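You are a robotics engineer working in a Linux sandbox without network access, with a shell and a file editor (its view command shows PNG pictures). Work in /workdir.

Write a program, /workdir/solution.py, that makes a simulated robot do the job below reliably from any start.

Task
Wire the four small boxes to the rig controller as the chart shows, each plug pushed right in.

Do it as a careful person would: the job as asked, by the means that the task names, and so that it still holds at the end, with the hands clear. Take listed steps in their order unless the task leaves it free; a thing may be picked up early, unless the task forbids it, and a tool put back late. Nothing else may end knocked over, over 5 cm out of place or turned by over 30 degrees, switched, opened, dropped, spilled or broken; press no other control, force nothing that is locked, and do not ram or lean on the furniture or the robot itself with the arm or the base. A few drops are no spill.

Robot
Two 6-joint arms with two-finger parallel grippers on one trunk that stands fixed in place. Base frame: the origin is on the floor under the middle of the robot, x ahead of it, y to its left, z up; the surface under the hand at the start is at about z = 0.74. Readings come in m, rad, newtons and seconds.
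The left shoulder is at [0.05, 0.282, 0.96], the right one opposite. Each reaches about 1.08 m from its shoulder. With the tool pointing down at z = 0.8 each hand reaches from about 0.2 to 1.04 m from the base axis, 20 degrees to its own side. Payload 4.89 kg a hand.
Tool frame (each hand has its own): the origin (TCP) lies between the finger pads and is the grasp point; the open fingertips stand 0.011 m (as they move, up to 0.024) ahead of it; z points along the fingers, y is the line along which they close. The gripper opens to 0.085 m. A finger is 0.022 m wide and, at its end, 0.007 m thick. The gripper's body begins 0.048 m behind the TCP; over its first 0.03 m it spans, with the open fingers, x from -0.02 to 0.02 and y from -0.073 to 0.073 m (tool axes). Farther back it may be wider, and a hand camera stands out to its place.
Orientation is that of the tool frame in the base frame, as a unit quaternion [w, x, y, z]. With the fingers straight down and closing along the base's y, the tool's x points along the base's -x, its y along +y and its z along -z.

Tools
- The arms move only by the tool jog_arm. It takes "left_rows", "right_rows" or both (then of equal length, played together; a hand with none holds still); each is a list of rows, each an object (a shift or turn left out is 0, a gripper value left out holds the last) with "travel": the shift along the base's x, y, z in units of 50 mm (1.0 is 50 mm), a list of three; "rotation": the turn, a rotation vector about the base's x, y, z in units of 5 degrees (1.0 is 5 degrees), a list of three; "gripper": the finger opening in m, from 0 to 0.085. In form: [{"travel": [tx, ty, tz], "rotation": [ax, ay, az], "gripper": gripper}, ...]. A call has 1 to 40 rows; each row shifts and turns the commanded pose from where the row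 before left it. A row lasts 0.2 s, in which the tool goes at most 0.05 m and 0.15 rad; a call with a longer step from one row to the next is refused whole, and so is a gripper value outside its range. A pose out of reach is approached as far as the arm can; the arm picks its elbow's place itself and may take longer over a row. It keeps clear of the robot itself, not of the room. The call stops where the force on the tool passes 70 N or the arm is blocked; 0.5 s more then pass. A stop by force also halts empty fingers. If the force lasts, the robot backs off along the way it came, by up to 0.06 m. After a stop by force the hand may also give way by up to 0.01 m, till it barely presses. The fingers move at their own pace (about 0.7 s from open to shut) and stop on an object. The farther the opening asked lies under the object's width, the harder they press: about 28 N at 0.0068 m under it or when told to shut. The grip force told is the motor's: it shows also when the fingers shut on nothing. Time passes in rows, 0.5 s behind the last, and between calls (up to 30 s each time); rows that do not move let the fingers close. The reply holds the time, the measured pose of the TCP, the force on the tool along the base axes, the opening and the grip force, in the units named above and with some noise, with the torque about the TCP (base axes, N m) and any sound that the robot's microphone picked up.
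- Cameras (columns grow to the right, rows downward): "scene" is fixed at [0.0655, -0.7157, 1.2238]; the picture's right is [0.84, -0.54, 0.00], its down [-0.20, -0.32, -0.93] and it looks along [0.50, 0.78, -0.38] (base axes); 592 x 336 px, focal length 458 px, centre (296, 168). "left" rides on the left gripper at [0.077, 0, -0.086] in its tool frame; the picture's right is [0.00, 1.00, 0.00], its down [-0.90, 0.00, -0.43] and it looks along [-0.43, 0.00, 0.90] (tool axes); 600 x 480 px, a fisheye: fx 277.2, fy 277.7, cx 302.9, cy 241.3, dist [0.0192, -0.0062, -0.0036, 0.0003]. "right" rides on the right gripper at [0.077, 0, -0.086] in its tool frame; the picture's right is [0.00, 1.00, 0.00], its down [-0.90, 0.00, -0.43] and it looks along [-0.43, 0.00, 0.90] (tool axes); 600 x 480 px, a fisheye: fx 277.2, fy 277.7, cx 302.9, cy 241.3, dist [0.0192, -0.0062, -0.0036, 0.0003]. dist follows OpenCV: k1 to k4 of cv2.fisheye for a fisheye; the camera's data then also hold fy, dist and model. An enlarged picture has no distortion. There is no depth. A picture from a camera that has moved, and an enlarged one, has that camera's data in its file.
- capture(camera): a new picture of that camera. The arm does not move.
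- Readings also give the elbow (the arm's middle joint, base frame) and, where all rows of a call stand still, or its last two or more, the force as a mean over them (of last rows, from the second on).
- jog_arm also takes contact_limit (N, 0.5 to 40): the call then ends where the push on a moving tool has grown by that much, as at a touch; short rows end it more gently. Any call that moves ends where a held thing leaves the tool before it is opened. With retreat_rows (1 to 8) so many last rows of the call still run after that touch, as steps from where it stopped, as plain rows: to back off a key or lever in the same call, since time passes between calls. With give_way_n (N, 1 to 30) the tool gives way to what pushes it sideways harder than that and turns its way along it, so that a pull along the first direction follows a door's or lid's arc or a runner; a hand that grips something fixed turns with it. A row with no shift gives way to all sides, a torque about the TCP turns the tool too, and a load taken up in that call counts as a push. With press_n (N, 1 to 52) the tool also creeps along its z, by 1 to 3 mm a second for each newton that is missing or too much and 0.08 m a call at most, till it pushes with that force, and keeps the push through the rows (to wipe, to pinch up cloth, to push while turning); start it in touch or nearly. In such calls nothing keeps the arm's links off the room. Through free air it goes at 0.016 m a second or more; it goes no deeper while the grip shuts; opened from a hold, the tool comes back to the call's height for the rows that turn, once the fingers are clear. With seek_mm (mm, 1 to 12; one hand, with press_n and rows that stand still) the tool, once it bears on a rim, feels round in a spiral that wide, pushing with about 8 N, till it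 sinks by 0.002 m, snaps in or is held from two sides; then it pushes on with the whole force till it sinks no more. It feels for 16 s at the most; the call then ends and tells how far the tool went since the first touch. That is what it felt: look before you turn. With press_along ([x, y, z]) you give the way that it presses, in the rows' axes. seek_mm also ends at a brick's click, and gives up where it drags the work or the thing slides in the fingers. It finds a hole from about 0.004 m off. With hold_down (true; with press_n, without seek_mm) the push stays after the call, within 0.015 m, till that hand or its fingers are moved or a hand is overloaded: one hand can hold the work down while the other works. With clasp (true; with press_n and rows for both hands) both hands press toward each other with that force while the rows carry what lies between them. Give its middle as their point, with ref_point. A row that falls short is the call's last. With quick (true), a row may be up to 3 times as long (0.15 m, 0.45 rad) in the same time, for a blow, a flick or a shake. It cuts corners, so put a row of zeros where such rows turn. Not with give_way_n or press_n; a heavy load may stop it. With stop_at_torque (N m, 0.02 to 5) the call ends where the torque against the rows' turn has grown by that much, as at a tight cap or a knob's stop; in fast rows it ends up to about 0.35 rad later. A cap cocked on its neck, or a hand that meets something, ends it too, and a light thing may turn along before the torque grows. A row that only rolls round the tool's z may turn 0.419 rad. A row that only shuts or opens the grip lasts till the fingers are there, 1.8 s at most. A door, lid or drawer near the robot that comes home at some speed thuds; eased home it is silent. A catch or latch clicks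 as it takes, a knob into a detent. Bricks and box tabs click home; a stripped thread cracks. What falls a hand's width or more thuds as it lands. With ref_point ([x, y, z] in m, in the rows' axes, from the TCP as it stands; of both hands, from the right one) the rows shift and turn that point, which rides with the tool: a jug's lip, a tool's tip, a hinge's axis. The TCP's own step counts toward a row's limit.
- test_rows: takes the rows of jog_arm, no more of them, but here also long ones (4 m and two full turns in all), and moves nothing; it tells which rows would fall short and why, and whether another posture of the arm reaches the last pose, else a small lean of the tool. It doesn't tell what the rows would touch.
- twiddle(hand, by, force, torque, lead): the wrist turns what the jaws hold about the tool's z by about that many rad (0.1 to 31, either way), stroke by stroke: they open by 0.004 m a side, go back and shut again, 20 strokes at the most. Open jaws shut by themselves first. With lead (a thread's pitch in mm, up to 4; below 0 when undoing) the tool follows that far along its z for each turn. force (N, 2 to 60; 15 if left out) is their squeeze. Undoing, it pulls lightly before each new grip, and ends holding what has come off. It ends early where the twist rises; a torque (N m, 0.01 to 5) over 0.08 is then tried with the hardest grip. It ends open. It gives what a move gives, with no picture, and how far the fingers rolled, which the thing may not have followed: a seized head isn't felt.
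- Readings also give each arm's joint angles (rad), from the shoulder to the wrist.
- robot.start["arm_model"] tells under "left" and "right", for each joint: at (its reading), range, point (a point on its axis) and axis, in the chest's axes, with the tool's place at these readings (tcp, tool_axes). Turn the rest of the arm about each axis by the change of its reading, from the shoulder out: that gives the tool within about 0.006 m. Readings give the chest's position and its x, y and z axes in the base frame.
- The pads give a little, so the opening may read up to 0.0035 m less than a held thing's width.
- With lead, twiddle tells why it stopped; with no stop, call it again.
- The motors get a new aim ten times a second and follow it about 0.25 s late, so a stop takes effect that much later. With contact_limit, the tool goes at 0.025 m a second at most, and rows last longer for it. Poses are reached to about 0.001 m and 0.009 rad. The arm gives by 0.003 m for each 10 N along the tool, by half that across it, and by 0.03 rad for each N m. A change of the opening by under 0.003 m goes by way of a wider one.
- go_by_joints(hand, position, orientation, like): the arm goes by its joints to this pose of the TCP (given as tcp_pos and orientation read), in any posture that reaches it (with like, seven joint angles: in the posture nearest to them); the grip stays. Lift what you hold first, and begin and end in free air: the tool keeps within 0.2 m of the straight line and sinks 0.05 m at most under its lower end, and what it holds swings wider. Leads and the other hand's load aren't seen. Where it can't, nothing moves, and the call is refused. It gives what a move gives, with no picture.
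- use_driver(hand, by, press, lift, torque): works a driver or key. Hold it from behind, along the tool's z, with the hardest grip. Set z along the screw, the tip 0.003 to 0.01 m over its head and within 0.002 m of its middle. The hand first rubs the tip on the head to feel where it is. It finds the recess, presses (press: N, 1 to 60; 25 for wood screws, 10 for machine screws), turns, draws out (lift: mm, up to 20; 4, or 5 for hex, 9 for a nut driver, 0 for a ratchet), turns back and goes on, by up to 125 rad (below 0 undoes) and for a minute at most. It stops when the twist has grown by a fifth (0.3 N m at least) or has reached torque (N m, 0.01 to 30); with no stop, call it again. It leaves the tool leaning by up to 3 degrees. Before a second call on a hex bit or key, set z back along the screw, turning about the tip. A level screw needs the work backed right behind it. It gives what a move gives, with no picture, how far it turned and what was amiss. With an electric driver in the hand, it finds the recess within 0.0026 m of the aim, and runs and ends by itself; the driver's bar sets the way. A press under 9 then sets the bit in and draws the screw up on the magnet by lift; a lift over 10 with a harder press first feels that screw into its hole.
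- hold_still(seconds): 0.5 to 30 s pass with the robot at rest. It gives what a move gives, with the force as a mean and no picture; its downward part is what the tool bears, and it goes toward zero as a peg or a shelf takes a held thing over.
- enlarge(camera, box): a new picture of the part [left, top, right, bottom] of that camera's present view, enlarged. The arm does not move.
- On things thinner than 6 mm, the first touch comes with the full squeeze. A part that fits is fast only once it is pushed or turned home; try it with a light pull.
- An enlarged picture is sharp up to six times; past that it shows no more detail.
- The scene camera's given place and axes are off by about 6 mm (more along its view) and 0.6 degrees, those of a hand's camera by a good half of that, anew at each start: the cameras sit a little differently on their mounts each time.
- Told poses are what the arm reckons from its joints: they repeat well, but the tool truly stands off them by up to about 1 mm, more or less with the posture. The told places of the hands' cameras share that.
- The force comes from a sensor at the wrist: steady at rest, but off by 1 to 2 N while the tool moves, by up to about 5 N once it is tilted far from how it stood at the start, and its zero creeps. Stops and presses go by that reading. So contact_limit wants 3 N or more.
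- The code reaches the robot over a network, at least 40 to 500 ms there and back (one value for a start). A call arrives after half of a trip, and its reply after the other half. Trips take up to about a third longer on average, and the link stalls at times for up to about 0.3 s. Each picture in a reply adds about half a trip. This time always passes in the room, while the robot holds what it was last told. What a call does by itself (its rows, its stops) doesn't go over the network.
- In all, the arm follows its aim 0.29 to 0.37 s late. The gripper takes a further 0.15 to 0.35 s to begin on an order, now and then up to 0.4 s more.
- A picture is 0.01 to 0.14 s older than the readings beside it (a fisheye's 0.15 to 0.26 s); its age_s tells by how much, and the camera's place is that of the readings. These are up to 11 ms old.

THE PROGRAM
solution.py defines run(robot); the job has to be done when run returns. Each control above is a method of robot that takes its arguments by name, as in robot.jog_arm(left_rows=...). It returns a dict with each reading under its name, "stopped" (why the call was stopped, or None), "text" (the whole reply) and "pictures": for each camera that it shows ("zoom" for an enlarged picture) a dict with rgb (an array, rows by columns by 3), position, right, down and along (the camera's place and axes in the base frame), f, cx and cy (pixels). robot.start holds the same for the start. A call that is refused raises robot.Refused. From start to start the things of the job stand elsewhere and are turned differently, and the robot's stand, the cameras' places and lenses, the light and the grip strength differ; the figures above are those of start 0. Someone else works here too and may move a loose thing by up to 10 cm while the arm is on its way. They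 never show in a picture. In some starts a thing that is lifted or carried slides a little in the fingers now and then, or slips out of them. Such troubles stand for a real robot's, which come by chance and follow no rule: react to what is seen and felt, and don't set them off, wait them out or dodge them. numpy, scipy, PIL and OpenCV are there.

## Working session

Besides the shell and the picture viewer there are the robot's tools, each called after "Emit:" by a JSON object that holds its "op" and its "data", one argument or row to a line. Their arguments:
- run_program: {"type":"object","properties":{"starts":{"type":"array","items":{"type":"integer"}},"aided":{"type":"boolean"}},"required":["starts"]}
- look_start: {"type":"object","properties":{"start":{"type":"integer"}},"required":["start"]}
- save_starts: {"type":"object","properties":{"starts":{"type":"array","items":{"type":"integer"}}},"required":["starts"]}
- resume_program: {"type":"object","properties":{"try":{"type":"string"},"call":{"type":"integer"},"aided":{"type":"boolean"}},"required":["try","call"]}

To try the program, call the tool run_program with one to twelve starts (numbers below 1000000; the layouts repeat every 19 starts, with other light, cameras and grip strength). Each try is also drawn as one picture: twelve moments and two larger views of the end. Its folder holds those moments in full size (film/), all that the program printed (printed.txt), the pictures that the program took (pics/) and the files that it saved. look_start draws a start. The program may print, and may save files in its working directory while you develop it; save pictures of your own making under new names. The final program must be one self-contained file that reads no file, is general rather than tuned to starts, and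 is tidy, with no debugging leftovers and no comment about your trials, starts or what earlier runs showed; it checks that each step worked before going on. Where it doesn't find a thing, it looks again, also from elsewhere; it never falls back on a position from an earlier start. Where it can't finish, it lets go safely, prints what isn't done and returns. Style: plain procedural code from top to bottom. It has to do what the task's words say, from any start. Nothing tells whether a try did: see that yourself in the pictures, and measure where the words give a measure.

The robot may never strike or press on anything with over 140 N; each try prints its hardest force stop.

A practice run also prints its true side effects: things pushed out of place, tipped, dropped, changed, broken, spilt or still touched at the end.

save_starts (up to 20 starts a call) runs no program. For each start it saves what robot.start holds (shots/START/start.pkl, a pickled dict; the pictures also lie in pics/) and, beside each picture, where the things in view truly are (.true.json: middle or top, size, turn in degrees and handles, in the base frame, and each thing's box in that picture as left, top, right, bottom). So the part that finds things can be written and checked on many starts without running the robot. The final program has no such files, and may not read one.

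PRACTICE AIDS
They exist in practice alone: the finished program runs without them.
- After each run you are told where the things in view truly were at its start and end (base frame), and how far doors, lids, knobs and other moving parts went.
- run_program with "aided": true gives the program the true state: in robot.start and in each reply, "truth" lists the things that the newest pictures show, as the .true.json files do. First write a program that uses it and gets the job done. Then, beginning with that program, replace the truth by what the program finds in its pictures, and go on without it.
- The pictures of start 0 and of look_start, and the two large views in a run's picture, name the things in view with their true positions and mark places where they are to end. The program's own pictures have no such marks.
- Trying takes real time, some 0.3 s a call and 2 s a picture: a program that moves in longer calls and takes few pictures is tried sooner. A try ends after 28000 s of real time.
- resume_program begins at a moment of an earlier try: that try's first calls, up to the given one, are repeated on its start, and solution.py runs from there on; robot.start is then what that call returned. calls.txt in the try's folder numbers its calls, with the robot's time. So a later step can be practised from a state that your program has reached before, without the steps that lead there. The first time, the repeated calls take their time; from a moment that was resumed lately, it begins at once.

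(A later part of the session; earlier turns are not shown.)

```bash
cd /workdir && ls && cat build.py && cat p1.py p2.py
```

```text
aided.py
all.pkl
base.py
build.py
dbg.py
dev.py
exp_head.py
head_exp.py
mont.py
off.py
old
p1.py
p2.py
p3.py
p4.py
p5.py
pics
runs
shots
sm.sh
solution.py
start0
summ.py
t_cal.py
t_cal2.py
t_col.py
t_ela.py
t_fit.py
t_gap.py
t_per.py
t_plan.py
t_pred.py
t_sur.py
t_trans.py
t_w.py
trans.pkl
v
vis.py
import sys
final = "final" in sys.argv
parts = ["p1.py"] + ([] if final else ["dbg.py"]) + ["p2.py", "p3.py", "p4.py", "p5.py"] + [a for a in sys.argv[1:] if a.endswith(".py")]
text = "".join(open(p).read() for p in parts)
if final:
    text = "".join(l for l in text.splitlines(True) if not l.rstrip().endswith("#DBG"))
open("solution.py", "w").write(text)
compile(text, "solution.py", "exec")
print(len(text.splitlines()), "lines")
"""Wire the four small boxes to the rig controller.

The program finds the rig, then repeats: look at the leads from above, plan an order in which no finger
meets another lead and no two leads get knotted, and make the plan's first move.

Lengths are in metres. Once the rig is found, places are given in its frame: the origin lies on the table
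under the middle of the controller's front, x points into the sockets, y to the left and z up. A plug's
place is (x, y, z, yaw) of the middle of its body.
"""
from collections import Counter
from dataclasses import dataclass
from functools import lru_cache
from heapq import heappop, heappush
from itertools import combinations, count, islice, permutations, product
from types import SimpleNamespace

import cv2
import numpy as np
from scipy import ndimage, sparse
from scipy.optimize import least_squares
from scipy.sparse.csgraph import dijkstra
from scipy.spatial.transform import Rotation

# The chart: each lead's two sockets (left one first), with the sizes of its plugs and of the sockets' rims.
LEADS = {
    "blue": {"sockets": ("FORCE", "B"), "width": 0.015, "height": 0.015, "pin": 0.030, "rim": (0.0081,)},
    "white": {"sockets": ("CAMERA", "C"), "width": 0.018, "height": 0.012, "pin": 0.009, "rim": (0.0138, 0.0063)},
    "green": {"sockets": ("D", "GRIPPER"), "width": 0.016, "height": 0.014, "pin": 0.013, "rim": (0.0136, 0.0097)},
    "orange": {"sockets": ("F", "STOP"), "width": 0.013, "height": 0.013, "pin": 0.0095, "rim": (0.0072,)},
}
COLOUR_OF = {name: colour for colour, lead in LEADS.items() for name in lead["sockets"]}
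SOCKET_Y = {"FORCE": 0.2555, "CAMERA": 0.178, "B": 0.06, "C": 0.02,
            "D": -0.02, "F": -0.10, "GRIPPER": -0.178, "STOP": -0.2555}
SOCKET_Z, RIG_TOP, TABLE_Z = 0.040, 0.095, 0.74
BODY, BOOT, CABLE = 0.032, 0.010, 0.30
GRIP_BACK, FINGER_PLAY, FINGER_TIP = 0.006, 0.005, 0.024
AHEAD, LEFT, UP = np.eye(3)


# ---------------------------------------------------------------- geometry and pictures

def turned(yaw, pitch=0.0):
    """Axes turned about the vertical and then raised at the front."""
    return Rotation.from_euler("ZY", [yaw, -pitch]).as_matrix()


def tool_axes(yaw, tilt=0.0):
    """The tool pointing down, with its camera behind it and its fingers leaning forward by the tilt."""
    return turned(yaw, tilt) @ np.diag([-1.0, 1.0, -1.0])


def heading(yaw):
    return np.array([np.cos(yaw), np.sin(yaw)])


def wrapped(angle):
    return (angle + np.pi) % (2 * np.pi) - np.pi


def ramp(value, low, high):
    return np.clip((value - low) / (high - low), 0.0, 1.0)


def plane(xs, ys, z):
    x, y = np.meshgrid(xs, ys, indexing="ij")
    return np.dstack([x, y, np.full_like(x, z)])


def socket_place(name):
    return np.array([0.0, SOCKET_Y[name], SOCKET_Z])


def home_place(name):
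    return -BODY / 2, SOCKET_Y[name], SOCKET_Z, 0.0


def is_lying(place):
    return place[2] < SOCKET_Z / 2


def project(pic, points):
    """Pixels at which a picture shows these points."""
    c = (np.asarray(points) - pic["position"]) @ pic["axes"]
    if pic.get("model") == "fisheye":
        radius = np.maximum(np.hypot(c[..., 0], c[..., 1]), 1e-9)
        angle = np.arctan2(radius, c[..., 2])
        scale = angle * np.polyval([*pic["dist"][::-1], 1.0], angle ** 2) / radius
    else:
        scale = 1.0 / np.maximum(c[..., 2], 1e-6)
    return np.stack([pic["cx"] + pic["f"] * c[..., 0] * scale,
                     pic["cy"] + pic.get("fy", pic["f"]) * c[..., 1] * scale], axis=-1)


def sample(image, pixels):
    pixels = np.asarray(pixels, np.float32)
    return cv2.remap(image, pixels[..., 0], pixels[..., 1], cv2.INTER_LINEAR, borderMode=cv2.BORDER_REPLICATE)


def log_colours(pic):
    return np.log(cv2.GaussianBlur(pic["rgb"].astype(np.float32), (0, 0), 0.7) + 8.0)


def at_height(points, eye, seen_at, height):
    """Where the lines of sight through points (x, y) at one height pass another height."""
    return eye[:2] + (points - eye[:2]) * np.asarray((eye[2] - height) / (eye[2] - seen_at))[..., None]


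# ---------------------------------------------------------------- moving and looking

def new_hand(robot, name, side):
    """A hand's last readings, the frame it works in, and its camera in the tool's frame."""
    hand = SimpleNamespace(robot=robot, name=name, side=side, reply=robot.start,
                           origin=np.zeros(3), frame=np.eye(3), mount=np.zeros(6))
    position, axes = tool_pose(hand)
    pic = placed(hand, robot.start["pictures"][name])
    hand.lens = dict(pic, position=(pic["position"] - position) @ axes, axes=axes.T @ pic["axes"], tool=np.eye(3))
    return hand


def reading(hand, name):
    return hand.reply[f"{hand.name}_{name}"]


def tool_pose(hand):
    axes = Rotation.from_quat(np.roll(reading(hand, "orientation"), -1)).as_matrix()
    return (np.asarray(reading(hand, "tcp_pos")) - hand.origin) @ hand.frame, hand.frame.T @ axes


def jog(hand, rows, **options):
    hand.reply = hand.robot.jog_arm(**{f"{hand.name}_rows": rows}, **options)
    note(hand, options)  #DBG
    return hand.reply


def rows_through(hand, stops, step=0.04, opening=None):
    """Rows that lead through (position, axes) stops in straight lines."""
    rows = []
    for (position, axes), (next_position, next_axes) in zip([tool_pose(hand)] + stops, stops):
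        shift = hand.frame @ (next_position - position)
        turn = hand.frame @ Rotation.from_matrix(next_axes @ axes.T).as_rotvec()
        parts = int(max(np.linalg.norm(shift) / step, np.linalg.norm(turn) / 0.12)) + 1
        row = {"travel": (shift / parts / 0.05).tolist(), "rotation": (np.degrees(turn) / parts / 5).tolist()}
        rows += [row if opening is None else dict(row, gripper=opening)] * parts
    return rows


def move(hand, stops, step=0.04, opening=None, **options):
    """Go through the stops, and tell whether the last one was reached."""
    rows = rows_through(hand, stops, step, opening)
    for first in range(0, len(rows), 40):
        if jog(hand, rows[first:first + 40], **options)["stopped"]:
            return False
    return np.linalg.norm(tool_pose(hand)[0] - stops[-1][0]) < 0.005


def travel(hand, position, axes, opening=None):
    """Go to a pose by way of a height at which the fingers pass over the rig."""
    here, here_axes = tool_pose(hand)
    clear = TABLE_Z - hand.origin[2] + RIG_TOP + 0.05
    stops = [(np.r_[here[:2], max(here[2], clear)], here_axes), (np.r_[position[:2], max(position[2], clear)], axes)]
    return move(hand, stops + [(np.asarray(position), axes)], opening=opening)


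def park(hand):
    travel(hand, (np.array([0.42, 0.45 * hand.side, 1.02]) - hand.origin) @ hand.frame, tool_axes(0.0))


def remounted(pic, mount):
    """The picture with its camera shifted and turned on the tool by a small correction."""
    tool = pic["tool"]
    turn = tool @ Rotation.from_rotvec(mount[3:]).as_matrix() @ tool.T
    return dict(pic, position=pic["position"] + tool @ mount[:3], axes=turn @ pic["axes"])


def placed(hand, pic):
    """The picture with its camera's place and axes in the hand's frame."""
    axes = hand.frame.T @ np.column_stack([pic["right"], pic["down"], pic["along"]])
    position = (np.asarray(pic["position"]) - hand.origin) @ hand.frame
    return remounted(dict(pic, position=position, axes=axes, tool=tool_pose(hand)[1]), hand.mount)


def zoom(hand, point, size):
    """An enlarged picture of so many pixels round a point, taken at rest."""
    hand.reply = hand.robot.hold_still(seconds=0.5)
    position, axes = tool_pose(hand)
    pixel = project(remounted(hand.lens, hand.mount), (np.asarray(point) - position) @ axes)
    left, top = np.clip(pixel - size / 2, 0, np.array(hand.lens["rgb"].shape[1::-1]) - size).astype(int).tolist()
    reply = hand.robot.enlarge(camera=hand.name, box=[left, top, left + size, top + size])
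    keep(hand, reply)  #DBG
    return placed(hand, reply["pictures"]["zoom"])


# ---------------------------------------------------------------- finding the rig

def match_boxes(pics):
    """The rig's (x, y, yaw) at which its blue, red and yellow boxes best fit the pictures, and how well."""
    across, height = [g.ravel() for g in np.meshgrid(np.linspace(-0.025, 0.025, 5), [0.004, 0.012, 0.025, 0.06])]
    maps = []
    for pic in pics:
        colours = log_colours(pic)
        table = sample(colours, project(pic, plane(np.arange(0.33, 0.52, 0.004), np.arange(-0.25, 0.25, 0.004), TABLE_Z)))
        r, g, b = np.moveaxis(colours - np.median(table[table[..., 1] > 3.5], axis=0), -1, 0)
        lit = np.maximum(np.maximum(r, g), b) > -1.3
        maps.append({"FORCE": ramp(b - r, 0.25, 0.55) * lit, "GRIPPER": ramp(r - g, 0.6, 0.9) * lit,
                     "STOP": ramp(g - b, 0.5, 0.8) * (r - g < 0.7) * lit})
    best = np.array([0.58, 0.0, 0.0])
    for spans, counts in (((0.22, 0.3, 0.24), (38, 51, 13)), ((0.014, 0.014, 0.04), (15, 15, 17))):
        grid = np.meshgrid(*[middle + np.linspace(-span, span, n) for middle, span, n in zip(best, spans, counts)])
        x, y, yaw = [g.ravel() for g in grid]
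        ahead = np.stack([np.cos(yaw), np.sin(yaw), 0 * yaw], axis=-1)[:, None]
        middle = np.stack([x, y, np.full_like(x, TABLE_Z)], axis=-1)[:, None]
        scores = 0.0
        for (pic, shown), name in product(zip(pics, maps), maps[0]):
            foot = middle + (SOCKET_Y[name] + across[:, None]) * np.cross(UP, ahead)
            face, before = foot + height[:, None] * UP, foot[:, :10] - height[:10, None] * ahead
            on_face, on_table = [sample(np.float32(shown[name]), project(pic, p)).mean(1) for p in (face, before)]
            scores = scores + (on_face - on_table) / (3 * len(pics))
        best = np.array([x, y, yaw])[:, scores.argmax()]
    return best, scores.max()


def find_socket(pic, name):
    """The pixel of a socket's middle, from its bright rim; None if it doesn't show."""
    rim, step, reach = LEADS[COLOUR_OF[name]]["rim"], 0.00015, 100
    half = int((max(rim) / 2 + 0.0015) / step)
    across, height = np.meshgrid(*[np.arange(-half - reach, half + reach + 1) * step] * 2)
    pixels = project(pic, socket_place(name) + across[..., None] * LEFT + height[..., None] * UP)
    seen = sample(log_colours(pic).mean(2), pixels)
    across, height = across[reach:-reach, reach:-reach], height[reach:-reach, reach:-reach]
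    if len(rim) == 1:
        out = np.hypot(across, height) - rim[0] / 2
    else:
        out = np.maximum(abs(across) - rim[0] / 2, abs(height) - rim[1] / 2)
    matches = []
    for panel in (0.0, 0.4, 1.0):
        model = cv2.GaussianBlur(np.float32(np.where(abs(out) < 0.0003, 1.0, panel * (out > 0))), (0, 0), 1.2)
        matches.append(cv2.matchTemplate(seen, model, cv2.TM_CCOEFF_NORMED, mask=np.float32(abs(out) < 0.0014)))
    match = np.nan_to_num(matches, posinf=0.0, neginf=0.0).max(axis=0)
    row, col = np.unravel_index(match.argmax(), match.shape)
    return pixels[row + half, col + half] if 0.7 < match[row, col] < 1.01 else None


def measure_rig(hand):
    """Look at the sockets from several sides, and fit the rig's frame and the camera's mount to what is seen."""
    names = ("FORCE", "CAMERA", "B") if hand.side > 0 else ("STOP", "GRIPPER", "F")
    sights = []
    for y, back, yaw, tilt in ((0.25, 0.04, -30, 25), (0.16, 0.08, 0, 0), (0.14, 0.04, 0, 38),
                               (0.10, 0.04, 30, 15), (0.07, 0.03, 0, 15)):
        travel(hand, [-back, hand.side * y, 0.135], tool_axes(np.radians(hand.side * yaw), np.radians(tilt)), 0.085)
        for name in names:
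            if abs(SOCKET_Y[name] - hand.side * y) < 0.14:
                pic = zoom(hand, socket_place(name), 100)
                pixel = find_socket(pic, name)
                if pixel is not None:
                    sights.append((name, pic, pixel))
    if len(sights) < 6:
        return False

    def misfit(v):
        return np.concatenate([v[4:] / 0.004] + [
            (project(remounted(pic, v[4:]), v[:3] + turned(v[3]) @ socket_place(name)) - pixel) / pic["f"] / 0.0012
            for name, pic, pixel in sights])

    fit = least_squares(misfit, np.zeros(10), x_scale=1e-3, loss="soft_l1", f_scale=2.0)
    log("rig", hand.name, len(sights), fit.x * 1000, np.sort(abs(fit.fun))[[len(fit.fun) // 2, -1]])  #DBG
    if np.median(abs(fit.fun)) > 2.0:
        return False
    hand.origin, hand.frame, hand.mount = hand.origin + hand.frame @ fit.x[:3], hand.frame @ turned(fit.x[3]), fit.x[4:]
    log("   origin", hand.origin)  #DBG
    return True


def find_rig(hands):
    """Give each hand the rig's frame, trying from other places if the rig isn't made out."""
    for x, y, z in ((0.42, 0.02, 0.98), (0.36, 0.12, 1.05), (0.46, -0.08, 1.05)):
        pics = []
        for hand in hands:
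            hand.origin, hand.frame, hand.mount = np.zeros(3), np.eye(3), np.zeros(6)
            here, axes = tool_pose(hand)
            move(hand, [(np.array([x, here[1], here[2]]), axes), (np.array([x, y + 0.17 * hand.side, z]), tool_axes(0.0))])
        for hand in hands:
            pics.append(placed(hand, hand.robot.capture(camera=hand.name)["pictures"][hand.name]))
        (rig_x, rig_y, rig_yaw), score = match_boxes(pics)
        log("rough", np.array([rig_x, rig_y, rig_yaw, score]))  #DBG
        if score < 0.25:
            continue
        for hand in hands:
            hand.origin, hand.frame = np.array([rig_x, rig_y, TABLE_Z]), turned(rig_yaw)
            park(hand)
        measured = []
        for hand in hands:
            measured.append(measure_rig(hand))
            park(hand)
        if all(measured):
            return True
    return False
```

```bash
cd /workdir && cat p3.py p4.py
```

```text
# ---------------------------------------------------------------- seeing the leads from above

MAP_CORNER, MAP_SHAPE, MAP_STEP, MAP_Z = np.array([-0.37, -0.38]), (380, 760), 0.001, 0.005
PLUG_POINTS, CABLE_POINTS = 16, 76


@dataclass(eq=False)
class Lead:
    """A lead's two plug places, and points (x, y, z, half width) along it from one pin's tip to the other's."""
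    colour: str
    ends: tuple
    line: np.ndarray
    seen: bool


def colour_scores(seen, step, table):
    """How much each cell of a map of log colours looks like each lead; table marks cells that are mostly table.
    A lead ends where its tint falls to half of the strongest nearby, so glare and shade matter little."""
    def square(size):
        return np.ones((int(size / step) | 1,) * 2, np.uint8)

    level = np.median(seen[table], axis=0)
    r, g, b = np.moveaxis(seen - level, -1, 0)
    light = (r + b) / 2
    usual = cv2.medianBlur(np.uint8(np.clip(light * 100 + 150, 0, 255)), len(square(0.06))) / 100 - 1.495
    around = np.maximum(np.maximum(usual, cv2.morphologyEx(light, cv2.MORPH_OPEN, square(0.028))), -0.15)
    headroom = np.log(263) - level[::2].mean() - around
    tints = {"blue": (np.minimum(b - r, 2.5 * (b - g)), 0.45),
             "white": (np.minimum(light - around, 4 * (np.minimum(r, b + 0.06) - g)), np.clip(0.5 * headroom, 0.06, 0.18)),
             "green": (np.minimum(g - r, 2.5 * (g - b)), 0.18),
             "orange": (np.minimum(r - g, 2.5 * (g - b)), 0.22)}
    return {colour: np.float32(ramp(tint / np.maximum(cv2.dilate(tint, square(0.007)), least), 0.35, 0.65))
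            for colour, (tint, least) in tints.items()}


def lead_maps(tiles):
    """One map of the table for each lead's colour, from pictures of its right and left half."""
    ground = plane(*[corner + MAP_STEP * np.arange(n) for corner, n in zip(MAP_CORNER, MAP_SHAPE)], MAP_Z)
    halves = [colour_scores(sample(log_colours(pic), project(pic, part)), MAP_STEP,
                            (abs(part[..., 0] + 0.14) < 0.11) & (abs(part[..., 1]) < 0.3))
              for pic, part in zip(tiles, np.split(ground, 2, axis=1))]
    return {colour: np.hstack([half[colour] for half in halves]) * (ground[..., 0] < 0) for colour in LEADS}


def on_map(image, points):
    return ndimage.map_coordinates(image, ((np.asarray(points) - MAP_CORNER) / MAP_STEP).T, order=1)


def lying_plugs(maps, colour, taken):
    """The best matches (x, y, yaw) of a plug's outline on the map, apart from those that are already taken."""
    hidden = np.maximum.reduce([maps[other] for other in LEADS if other != colour])
    own, hidden = [cv2.resize(m, None, fx=0.5, fy=0.5, interpolation=cv2.INTER_AREA) for m in (maps[colour], hidden)]
    x, y = np.meshgrid(*[np.arange(-20, 21) * 2 * MAP_STEP] * 2, indexing="ij")
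    best, best_yaw = np.zeros_like(own), np.zeros_like(own)
    for yaw in np.radians(np.arange(-180, 180, 5)):
        along, across = x * np.cos(yaw) + y * np.sin(yaw), abs(y * np.cos(yaw) - x * np.sin(yaw))
        out = np.maximum(abs(along) - BODY / 2, across - LEADS[colour]["width"] / 2)
        body = ramp(-out, -0.001, 0.001) * (1 + (across > 0.0035))
        tail = ramp(-across, -0.003, -0.001) * (along < -BODY / 2) * (along > -0.036)
        margin = ramp(out, 0.001, 0.003) * (out < 0.007) * (across > 0.006)
        front = (along > BODY / 2 + 0.002) * (along < 0.036) * (across < 0.003)
        inside = 0.7 * body / body.sum() + 0.3 * tail / tail.sum()
        outside = 0.8 * margin / margin.sum() + 0.1 * front / front.sum()
        match = cv2.filter2D(own, -1, inside - outside) + 0.4 * cv2.filter2D(hidden, -1, inside)
        best_yaw[match > best] = yaw
        best = np.maximum(best, match)
    cells = plane(*[c + MAP_STEP * (2 * np.arange(n) + 0.5) for c, n in zip(MAP_CORNER, own.shape)], 0.0)[..., :2]
    best[cells[..., 0] < -0.29] = 0.0
    plugs = []
    while len(taken) + len(plugs) < 2:
        for plug in taken + plugs:
            along, across = np.moveaxis((cells - plug[:2]) @ turned(plug[2])[:2, :2], -1, 0)
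            best[(abs(along + 0.004) < 0.034) & (abs(across) < 0.012)] = 0.0
        cell = np.unravel_index(best.argmax(), best.shape)
        log("      match", colour, cells[cell], best[cell], quiet=best[cell] > 0.7)  #DBG
        if best[cell] < 0.5:
            break
        plugs.append(np.r_[cells[cell], best_yaw[cell]])
    return plugs


def resampled(line, points):
    run = np.r_[0, np.cumsum(np.linalg.norm(np.diff(line, axis=0), axis=1))]
    return np.stack([np.interp(np.linspace(0, run[-1], points), run, column) for column in line.T], axis=1)


def trace_cable(maps, colour, start, end):
    """The cheapest way on the map along the lead's colour from one boot to the other."""
    lit = np.maximum(cv2.GaussianBlur(maps[colour], (0, 0), 1.0), 0.2 * np.maximum.reduce(list(maps.values())))
    cost = 1.0 / (0.005 + lit.ravel() ** 2)
    cell = np.arange(cost.size).reshape(MAP_SHAPE)
    links = [(cell[1:], cell[:-1], 1.0), (cell[:, 1:], cell[:, :-1], 1.0),
             (cell[1:, 1:], cell[:-1, :-1], 1.41), (cell[1:, :-1], cell[:-1, 1:], 1.41)]
    weights = np.concatenate([(step * (cost[a] + cost[b])).ravel() for a, b, step in links])
    pairs = tuple(np.concatenate([link[k].ravel() for link in links]) for k in (0, 1))
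    first, last = [cell[tuple(np.clip((p - MAP_CORNER) / MAP_STEP, 0, np.array(MAP_SHAPE) - 1).astype(int))]
                   for p in (start, end)]
    graph = sparse.csr_matrix((weights, pairs), (cost.size, cost.size))
    before = dijkstra(graph, directed=False, indices=last, return_predecessors=True)[1]
    way = [first]
    while way[-1] != last:
        way.append(before[way[-1]])
    line = MAP_CORNER + MAP_STEP * np.stack(np.unravel_index(way, MAP_SHAPE), axis=1)
    return resampled(ndimage.gaussian_filter1d(line, 4, axis=0, mode="nearest"), CABLE_POINTS)


def boot_of(place):
    return np.array(place[:2]) - (BODY / 2 + BOOT) * heading(place[3])


def cable_heights(ends):
    """A cable leaves each plug level and sags to the table."""
    run = np.linspace(0, CABLE, CABLE_POINTS)
    return 0.002 + sum((end[2] - 0.002) * np.cos(np.pi / 2 * ramp(s, 0.0, 0.03 + 3.3 * end[2])) ** 2
                       for end, s in zip(ends, (run, run[::-1])))


def bent_cable(ends):
    """The way of least bending that a cable can take between two plugs."""
    share, orders = (np.arange(CABLE_POINTS - 1) + 0.5) / (CABLE_POINTS - 1), np.arange(1, 6)
    even_turn = ends[0][3] + np.pi + (np.pi + ends[1][3] - ends[0][3]) * share
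    waves, bends = np.sin(np.pi * np.outer(share, orders)) / orders, np.zeros(len(orders))
    first, last = [boot_of(end) for end in ends]
    for _ in range(5):
        steps = CABLE / len(share) * heading(even_turn + waves @ bends)
        slopes, miss = np.array([-steps[1], steps[0]]) @ waves, last - first - steps.sum(axis=1)
        bends = slopes.T @ np.linalg.solve(slopes @ slopes.T + 1e-6 * np.eye(2), slopes @ bends + miss)
    return np.cumsum(np.vstack([first, steps.T]), axis=0)


def lead_through(colour, ends, cable, seen):
    along = np.linspace(BODY / 2 + LEADS[colour]["pin"], -BODY / 2 - BOOT, PLUG_POINTS, endpoint=False)
    half = np.where(abs(along) <= BODY / 2, LEADS[colour]["width"] / 2, 0.004)
    first, last = [np.c_[end[:2] + np.outer(along, heading(end[3])), np.full_like(along, end[2]), half] for end in ends]
    middle = np.c_[cable, cable_heights(ends), np.full(CABLE_POINTS, 0.002)]
    return Lead(colour, tuple(ends), np.vstack([first, middle, last[::-1]]), seen)


def crossings(a, b):
    """For each crossing of two lines: the nearest point of each, and from which side (1 or -1) b passes a."""
    da, db, gap = np.diff(a[:, :2], axis=0)[:, None], np.diff(b[:, :2], axis=0), b[:-1, :2] - a[:-1, None, :2]
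    det, s, t = [u[..., 0] * v[..., 1] - u[..., 1] * v[..., 0] for u, v in ((da, db), (gap, db), (gap, da))]
    s, t = [share / np.where(det == 0, 1e-15, det) for share in (s, t)]
    return [(i + round(s[i, j]), j + round(t[i, j]), int(np.sign(det[i, j])))
            for i, j in zip(*np.nonzero((s >= 0) & (s < 1) & (t >= 0) & (t < 1)))]


def read_lead(maps, eye, colour, filled):
    """A lead as the maps show it, or None if a plug doesn't show. A cable that can't be followed is guessed."""
    ends, taken = [None, None], []
    for end, name in enumerate(LEADS[colour]["sockets"]):
        if name in filled:
            body = plane(-np.arange(0.014, 0.065, 0.001), SOCKET_Y[name] + np.array([-0.0045, 0.0, 0.0045]), 0.0)
            body = at_height(body[..., :2], eye, SOCKET_Z + 0.004, MAP_Z)
            shown = ndimage.uniform_filter1d(on_map(maps[colour], body).mean(axis=0), 15)
            log("      socket", name, shown.max(), quiet=shown.max() > 0.85)  #DBG
            if shown.max() > 0.55:
                ends[end] = home_place(name)
                taken.append(np.r_[at_height(np.array(ends[end][:2]), eye, SOCKET_Z, MAP_Z), 0.0])
    height = LEADS[colour]["height"] / 2
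    for plug in lying_plugs(maps, colour, taken):
        ends[ends.index(None)] = (*at_height(plug[:2], eye, MAP_Z, height), height, plug[2])
    if None in ends:
        return None
    cable = trace_cable(maps, colour, *[at_height(boot_of(end), eye, end[2], MAP_Z) for end in ends])
    cable = at_height(cable, eye, MAP_Z, cable_heights(ends))
    x, y = np.vstack([ends[0][:2], cable, ends[1][:2]]).T
    if not taken and x @ np.roll(y, -1) < y @ np.roll(x, -1):
        ends, cable = ends[::-1], cable[::-1]
    seen = abs(np.linalg.norm(np.diff(cable, axis=0), axis=1).sum() - CABLE) < 0.035
    return lead_through(colour, ends, cable if seen else bent_cable(ends), seen)


def read_crossings(maps, eye, leads):
    """For each lead, the signed count of its passes under each other lead; the upper line is raised there."""
    under = dict.fromkeys(permutations(leads, 2), 0)
    for a, b in combinations(leads.values(), 2):
        flat = [at_height(lead.line[:, :2], eye, lead.line[:, 2], MAP_Z) for lead in (a, b)]
        for i, j, side in crossings(*flat):
            shown = []
            for lead, line, k in zip((a, b), flat, (i, j)):
                on_plug = min(k, len(line) - 1 - k) < PLUG_POINTS
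                shown.append(max(on_map(maps[lead.colour], [(flat[0][i] + flat[1][j]) / 2])[0], 0.35 * on_plug))
            (top, k), (low, n) = ((a, i), (b, j)) if shown[0] > shown[1] else ((b, j), (a, i))
            under[low.colour, top.colour] += side if top is a else -side
            log("   cross", top.colour, k, "over", low.colour, n, side if top is a else -side, np.array(shown))  #DBG
            draped = low.line[n, 2:].sum() + 0.002 - 0.15 * np.linalg.norm(top.line[:, :2] - top.line[k, :2], axis=1)
            top.line[:, 2] = np.maximum(top.line[:, 2], draped)
    return under


def survey(hand, filled):
    """The leads by colour and their crossings, seen from above; from other places too if one isn't made out."""
    views = []
    for x, y, z in ((-0.06, 0.0, 0.415), (0.0, 0.1, 0.45), (-0.1, -0.1, 0.45)):
        travel(hand, [x, y, z], tool_axes(0.0))
        tiles = [zoom(hand, [-0.17, side * 0.175, 0.0], 220 + int(300 * abs(y))) for side in (-1, 1)]
        maps, eye = lead_maps(tiles), tiles[0]["position"]
        leads = {colour: lead for colour in LEADS if (lead := read_lead(maps, eye, colour, filled))}
        draw(hand, tiles, maps, leads)  #DBG
        views.append((leads, read_crossings(maps, eye, leads)))
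        if sum(lead.seen for lead in leads.values()) == len(LEADS):
            break
    return max(views, key=lambda view: sum(2 + lead.seen for lead in view[0].values()))


# ---------------------------------------------------------------- planning the next move

# Corners of the gripper's front in the tool's frame.
GRIPPER_FRONT = np.array([(x, side * y, z) for side in (-1, 1) for x, y, z in (
    (-0.011, 0.021, 0.024), (-0.02, 0.04, -0.025), (-0.02, 0.066, -0.055), (-0.037, 0.066, -0.07))])


def grip_position(place, tilt, lift):
    """Where the TCP holds a plug, with the fingertips that far above the plug's underside."""
    height = FINGER_TIP * np.cos(tilt) + 0.011 * np.sin(tilt) + lift - min(place[2], 0.0075)
    return place[:3] - GRIP_BACK * turned(place[3])[:, 0] - tool_axes(place[3], tilt)[:, 2] * height / np.cos(tilt)


@lru_cache(maxsize=None)
def clear_tilts(place):
    """The tilts at which the gripper on a plug keeps off the rig, the best first."""
    tilts = []
    for tilt in np.radians([6, 10, 14, 19, 24, 30, 0, -8, -16, -24]):
        corners = grip_position(place, tilt, 0.0) + GRIPPER_FRONT @ tool_axes(place[3], tilt).T
        if abs(place[3]) < 2.4 and corners[corners[:, 2] < RIG_TOP, 0].max() < -0.004:
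            tilts.append(tilt)
    return tilts


@lru_cache(maxsize=None)
def foreseen(colour, ends):
    return lead_through(colour, ends, bent_cable(ends), False)


def beside(anchor, end, ahead, aside, height):
    """The place of a loose plug so far ahead and aside of the lead's other plug, turned as its cable turns it."""
    side = -1 if end else 1
    splay = np.radians(250 * aside + 500 * max(-ahead, 0.05) - 40)
    x, y = anchor[:2] + ahead * heading(anchor[3]) + side * aside * heading(anchor[3] + np.pi / 2)
    return x, y, height, anchor[3] + side * splay


@lru_cache(maxsize=None)
def moved(lead, end, place):
    """The lead once one end is taken to a place: a loose other end is dragged if far off, and springs outward."""
    other = lead.ends[1 - end]
    if is_lying(other):
        ahead, aside, _ = np.subtract(other[:3], place[:3]) @ turned(place[3]) * [1, 1 if end else -1, 0]
        ahead, aside = np.array([ahead, aside]) * min(1.0, 0.22 / np.hypot(ahead, aside))
        spring = 0.5 * max(-0.6 * ahead - aside, 0.0)
        other = beside(place, 1 - end, ahead + spring, aside + spring, other[2])
    return foreseen(lead.colour, (other, place) if end else (place, other))


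@lru_cache(maxsize=None)
def room_beside(colour, place, lead):
    """How near a lead's raised parts, and its flat lying parts, come to a plug and the open fingers round it."""
    line = lead.line
    if place in lead.ends:
        line = line[:-PLUG_POINTS - 12] if lead.ends.index(place) else line[PLUG_POINTS + 12:]
    x, y, z, half = line.T
    cos, sin = heading(place[3])
    along, across = (x - place[0]) * cos + (y - place[1]) * sin, abs((y - place[1]) * cos - (x - place[0]) * sin)
    width, pin = LEADS[colour]["width"], LEADS[colour]["pin"]
    span = width / 2 + FINGER_PLAY + 0.007 + 0.4 * np.maximum(z - place[2] - 0.02, 0.0)
    gaps = np.minimum(np.maximum(abs(along + GRIP_BACK) - 0.012, across - span),
                      np.maximum(abs(along - pin / 2) - (BODY + pin) / 2 + 0.003, across)) - half
    flat = (z < 0.0035) & lead.seen
    return gaps[~flat & (z > place[2] - 0.015)].min(initial=1.0), gaps[flat & is_lying(place)].min(initial=1.0)


def crowding(colour, place, lead, certain):
    """The trouble that a lead is likely to make for fingers at a place."""
    raised, flat = room_beside(colour, place, lead)
    margin = 0.008 if certain or not is_lying(place) else 0.02
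    return 3.0 * min(max(1 - raised / margin, 0.0), 1.2) ** 2 + 0.2 * (flat < 0.003) + 8.0 * (certain and raised < 0.002)


@lru_cache(maxsize=None)
def winding(a, b):
    """The signed count of two leads' crossings."""
    return sum(side for _, _, side in crossings(*[np.vstack([lead.line[:-1:3], lead.line[-1]]) for lead in (a, b)]))


def after_move(leads, under, step):
    """The leads and crossings after a move, and the trouble it risks, counted in extra moves. A carried plug passes
    over all else, so its lead stays under what it was under; leads that each pass under the other are knotted."""
    colour, end, place = step
    lead, under = leads[colour], dict(under)
    start, new = lead.ends[end], moved(lead, end, place)
    trouble = 3.0 * (not clear_tilts(start)) + 0.3 * (abs(start[3]) > 1.2) + crowding(colour, start, lead, lead.seen)
    for other in leads.values():
        if other is not lead:
            trouble += crowding(colour, start, other, lead.seen and other.seen) + crowding(colour, place, other, other.seen)
            beneath = under[colour, other.colour]
            above = under[other.colour, colour] = winding(new, other) + beneath
            trouble += 0.1 * (beneath != 0 and any(map(is_lying, other.ends)))
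            if beneath and above:
                trouble += 0.5 if any(map(is_lying, new.ends + other.ends)) else 8.0
    return {**leads, colour: new}, under, trouble


def plugging_moves(leads):
    """Moves, as (colour, end, place), that take a loose plug to its socket."""
    return [(colour, end, home_place(name)) for colour, lead in leads.items()
            for end, name in enumerate(LEADS[colour]["sockets"]) if is_lying(lead.ends[end])]


def laying_moves(lead, end, history, origin):
    """Moves that lay a plug down at a fresh spot from which its cable won't pull or spring it away. The spot is
    not so close before a shoulder that the arm would meet the trunk."""
    other = lead.ends[1 - end]
    used = np.array([lead.ends[end]] + [step[2] for step in history if step[:2] == (lead.colour, end)])
    moves = []
    for ahead, aside in product(np.arange(-0.08 if is_lying(other) else -0.14, 0.07, 0.02), np.arange(0.05, 0.2, 0.02)):
        x, y, _, yaw = place = beside(other, end, ahead, aside, LEADS[lead.colour]["height"] / 2)
        at_ease = aside > -0.7 * ahead and np.hypot(ahead, aside) < 0.21 and abs(yaw) < 1.1
        fresh = np.linalg.norm(used[:, :2] - (x, y), axis=1).min() > 0.015
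        nearest = max(np.interp(abs(origin[1] + y), [0.15, 0.25, 0.33], [0.26, 0.33, 0.37]) - origin[0], -0.2)
        if at_ease and fresh and nearest < x < -0.04 - LEADS[lead.colour]["pin"] and abs(y) < 0.28:
            moves.append((lead.colour, end, place))
    return moves


def best_move(leads, under, choices, history):
    """Of the choices, the move after which the rest is plugged in with the least trouble; None if there is none."""
    queue, known, serial = [], set(), count()
    repeats = Counter(step[:2] for step in history)
    for step in choices:
        colour, end, place = step
        *state, trouble = after_move(leads, under, step)
        if is_lying(place):
            trouble += 1.0 if is_lying(leads[colour].ends[end]) else 2.5
        heappush(queue, (1.05 * trouble + 0.1 * repeats[colour, end], -next(serial), step, *state))
    while queue:
        cost, _, first, leads, under = heappop(queue)
        key = (*leads.values(), *under.values())
        if key not in known:
            known.add(key)
            if not plugging_moves(leads):
                log("   plan", len(known), "cost", cost)  #DBG
                return first
            for step in plugging_moves(leads):
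                *state, trouble = after_move(leads, under, step)
                heappush(queue, (cost + trouble, -next(serial), first, *state))
    return None
```

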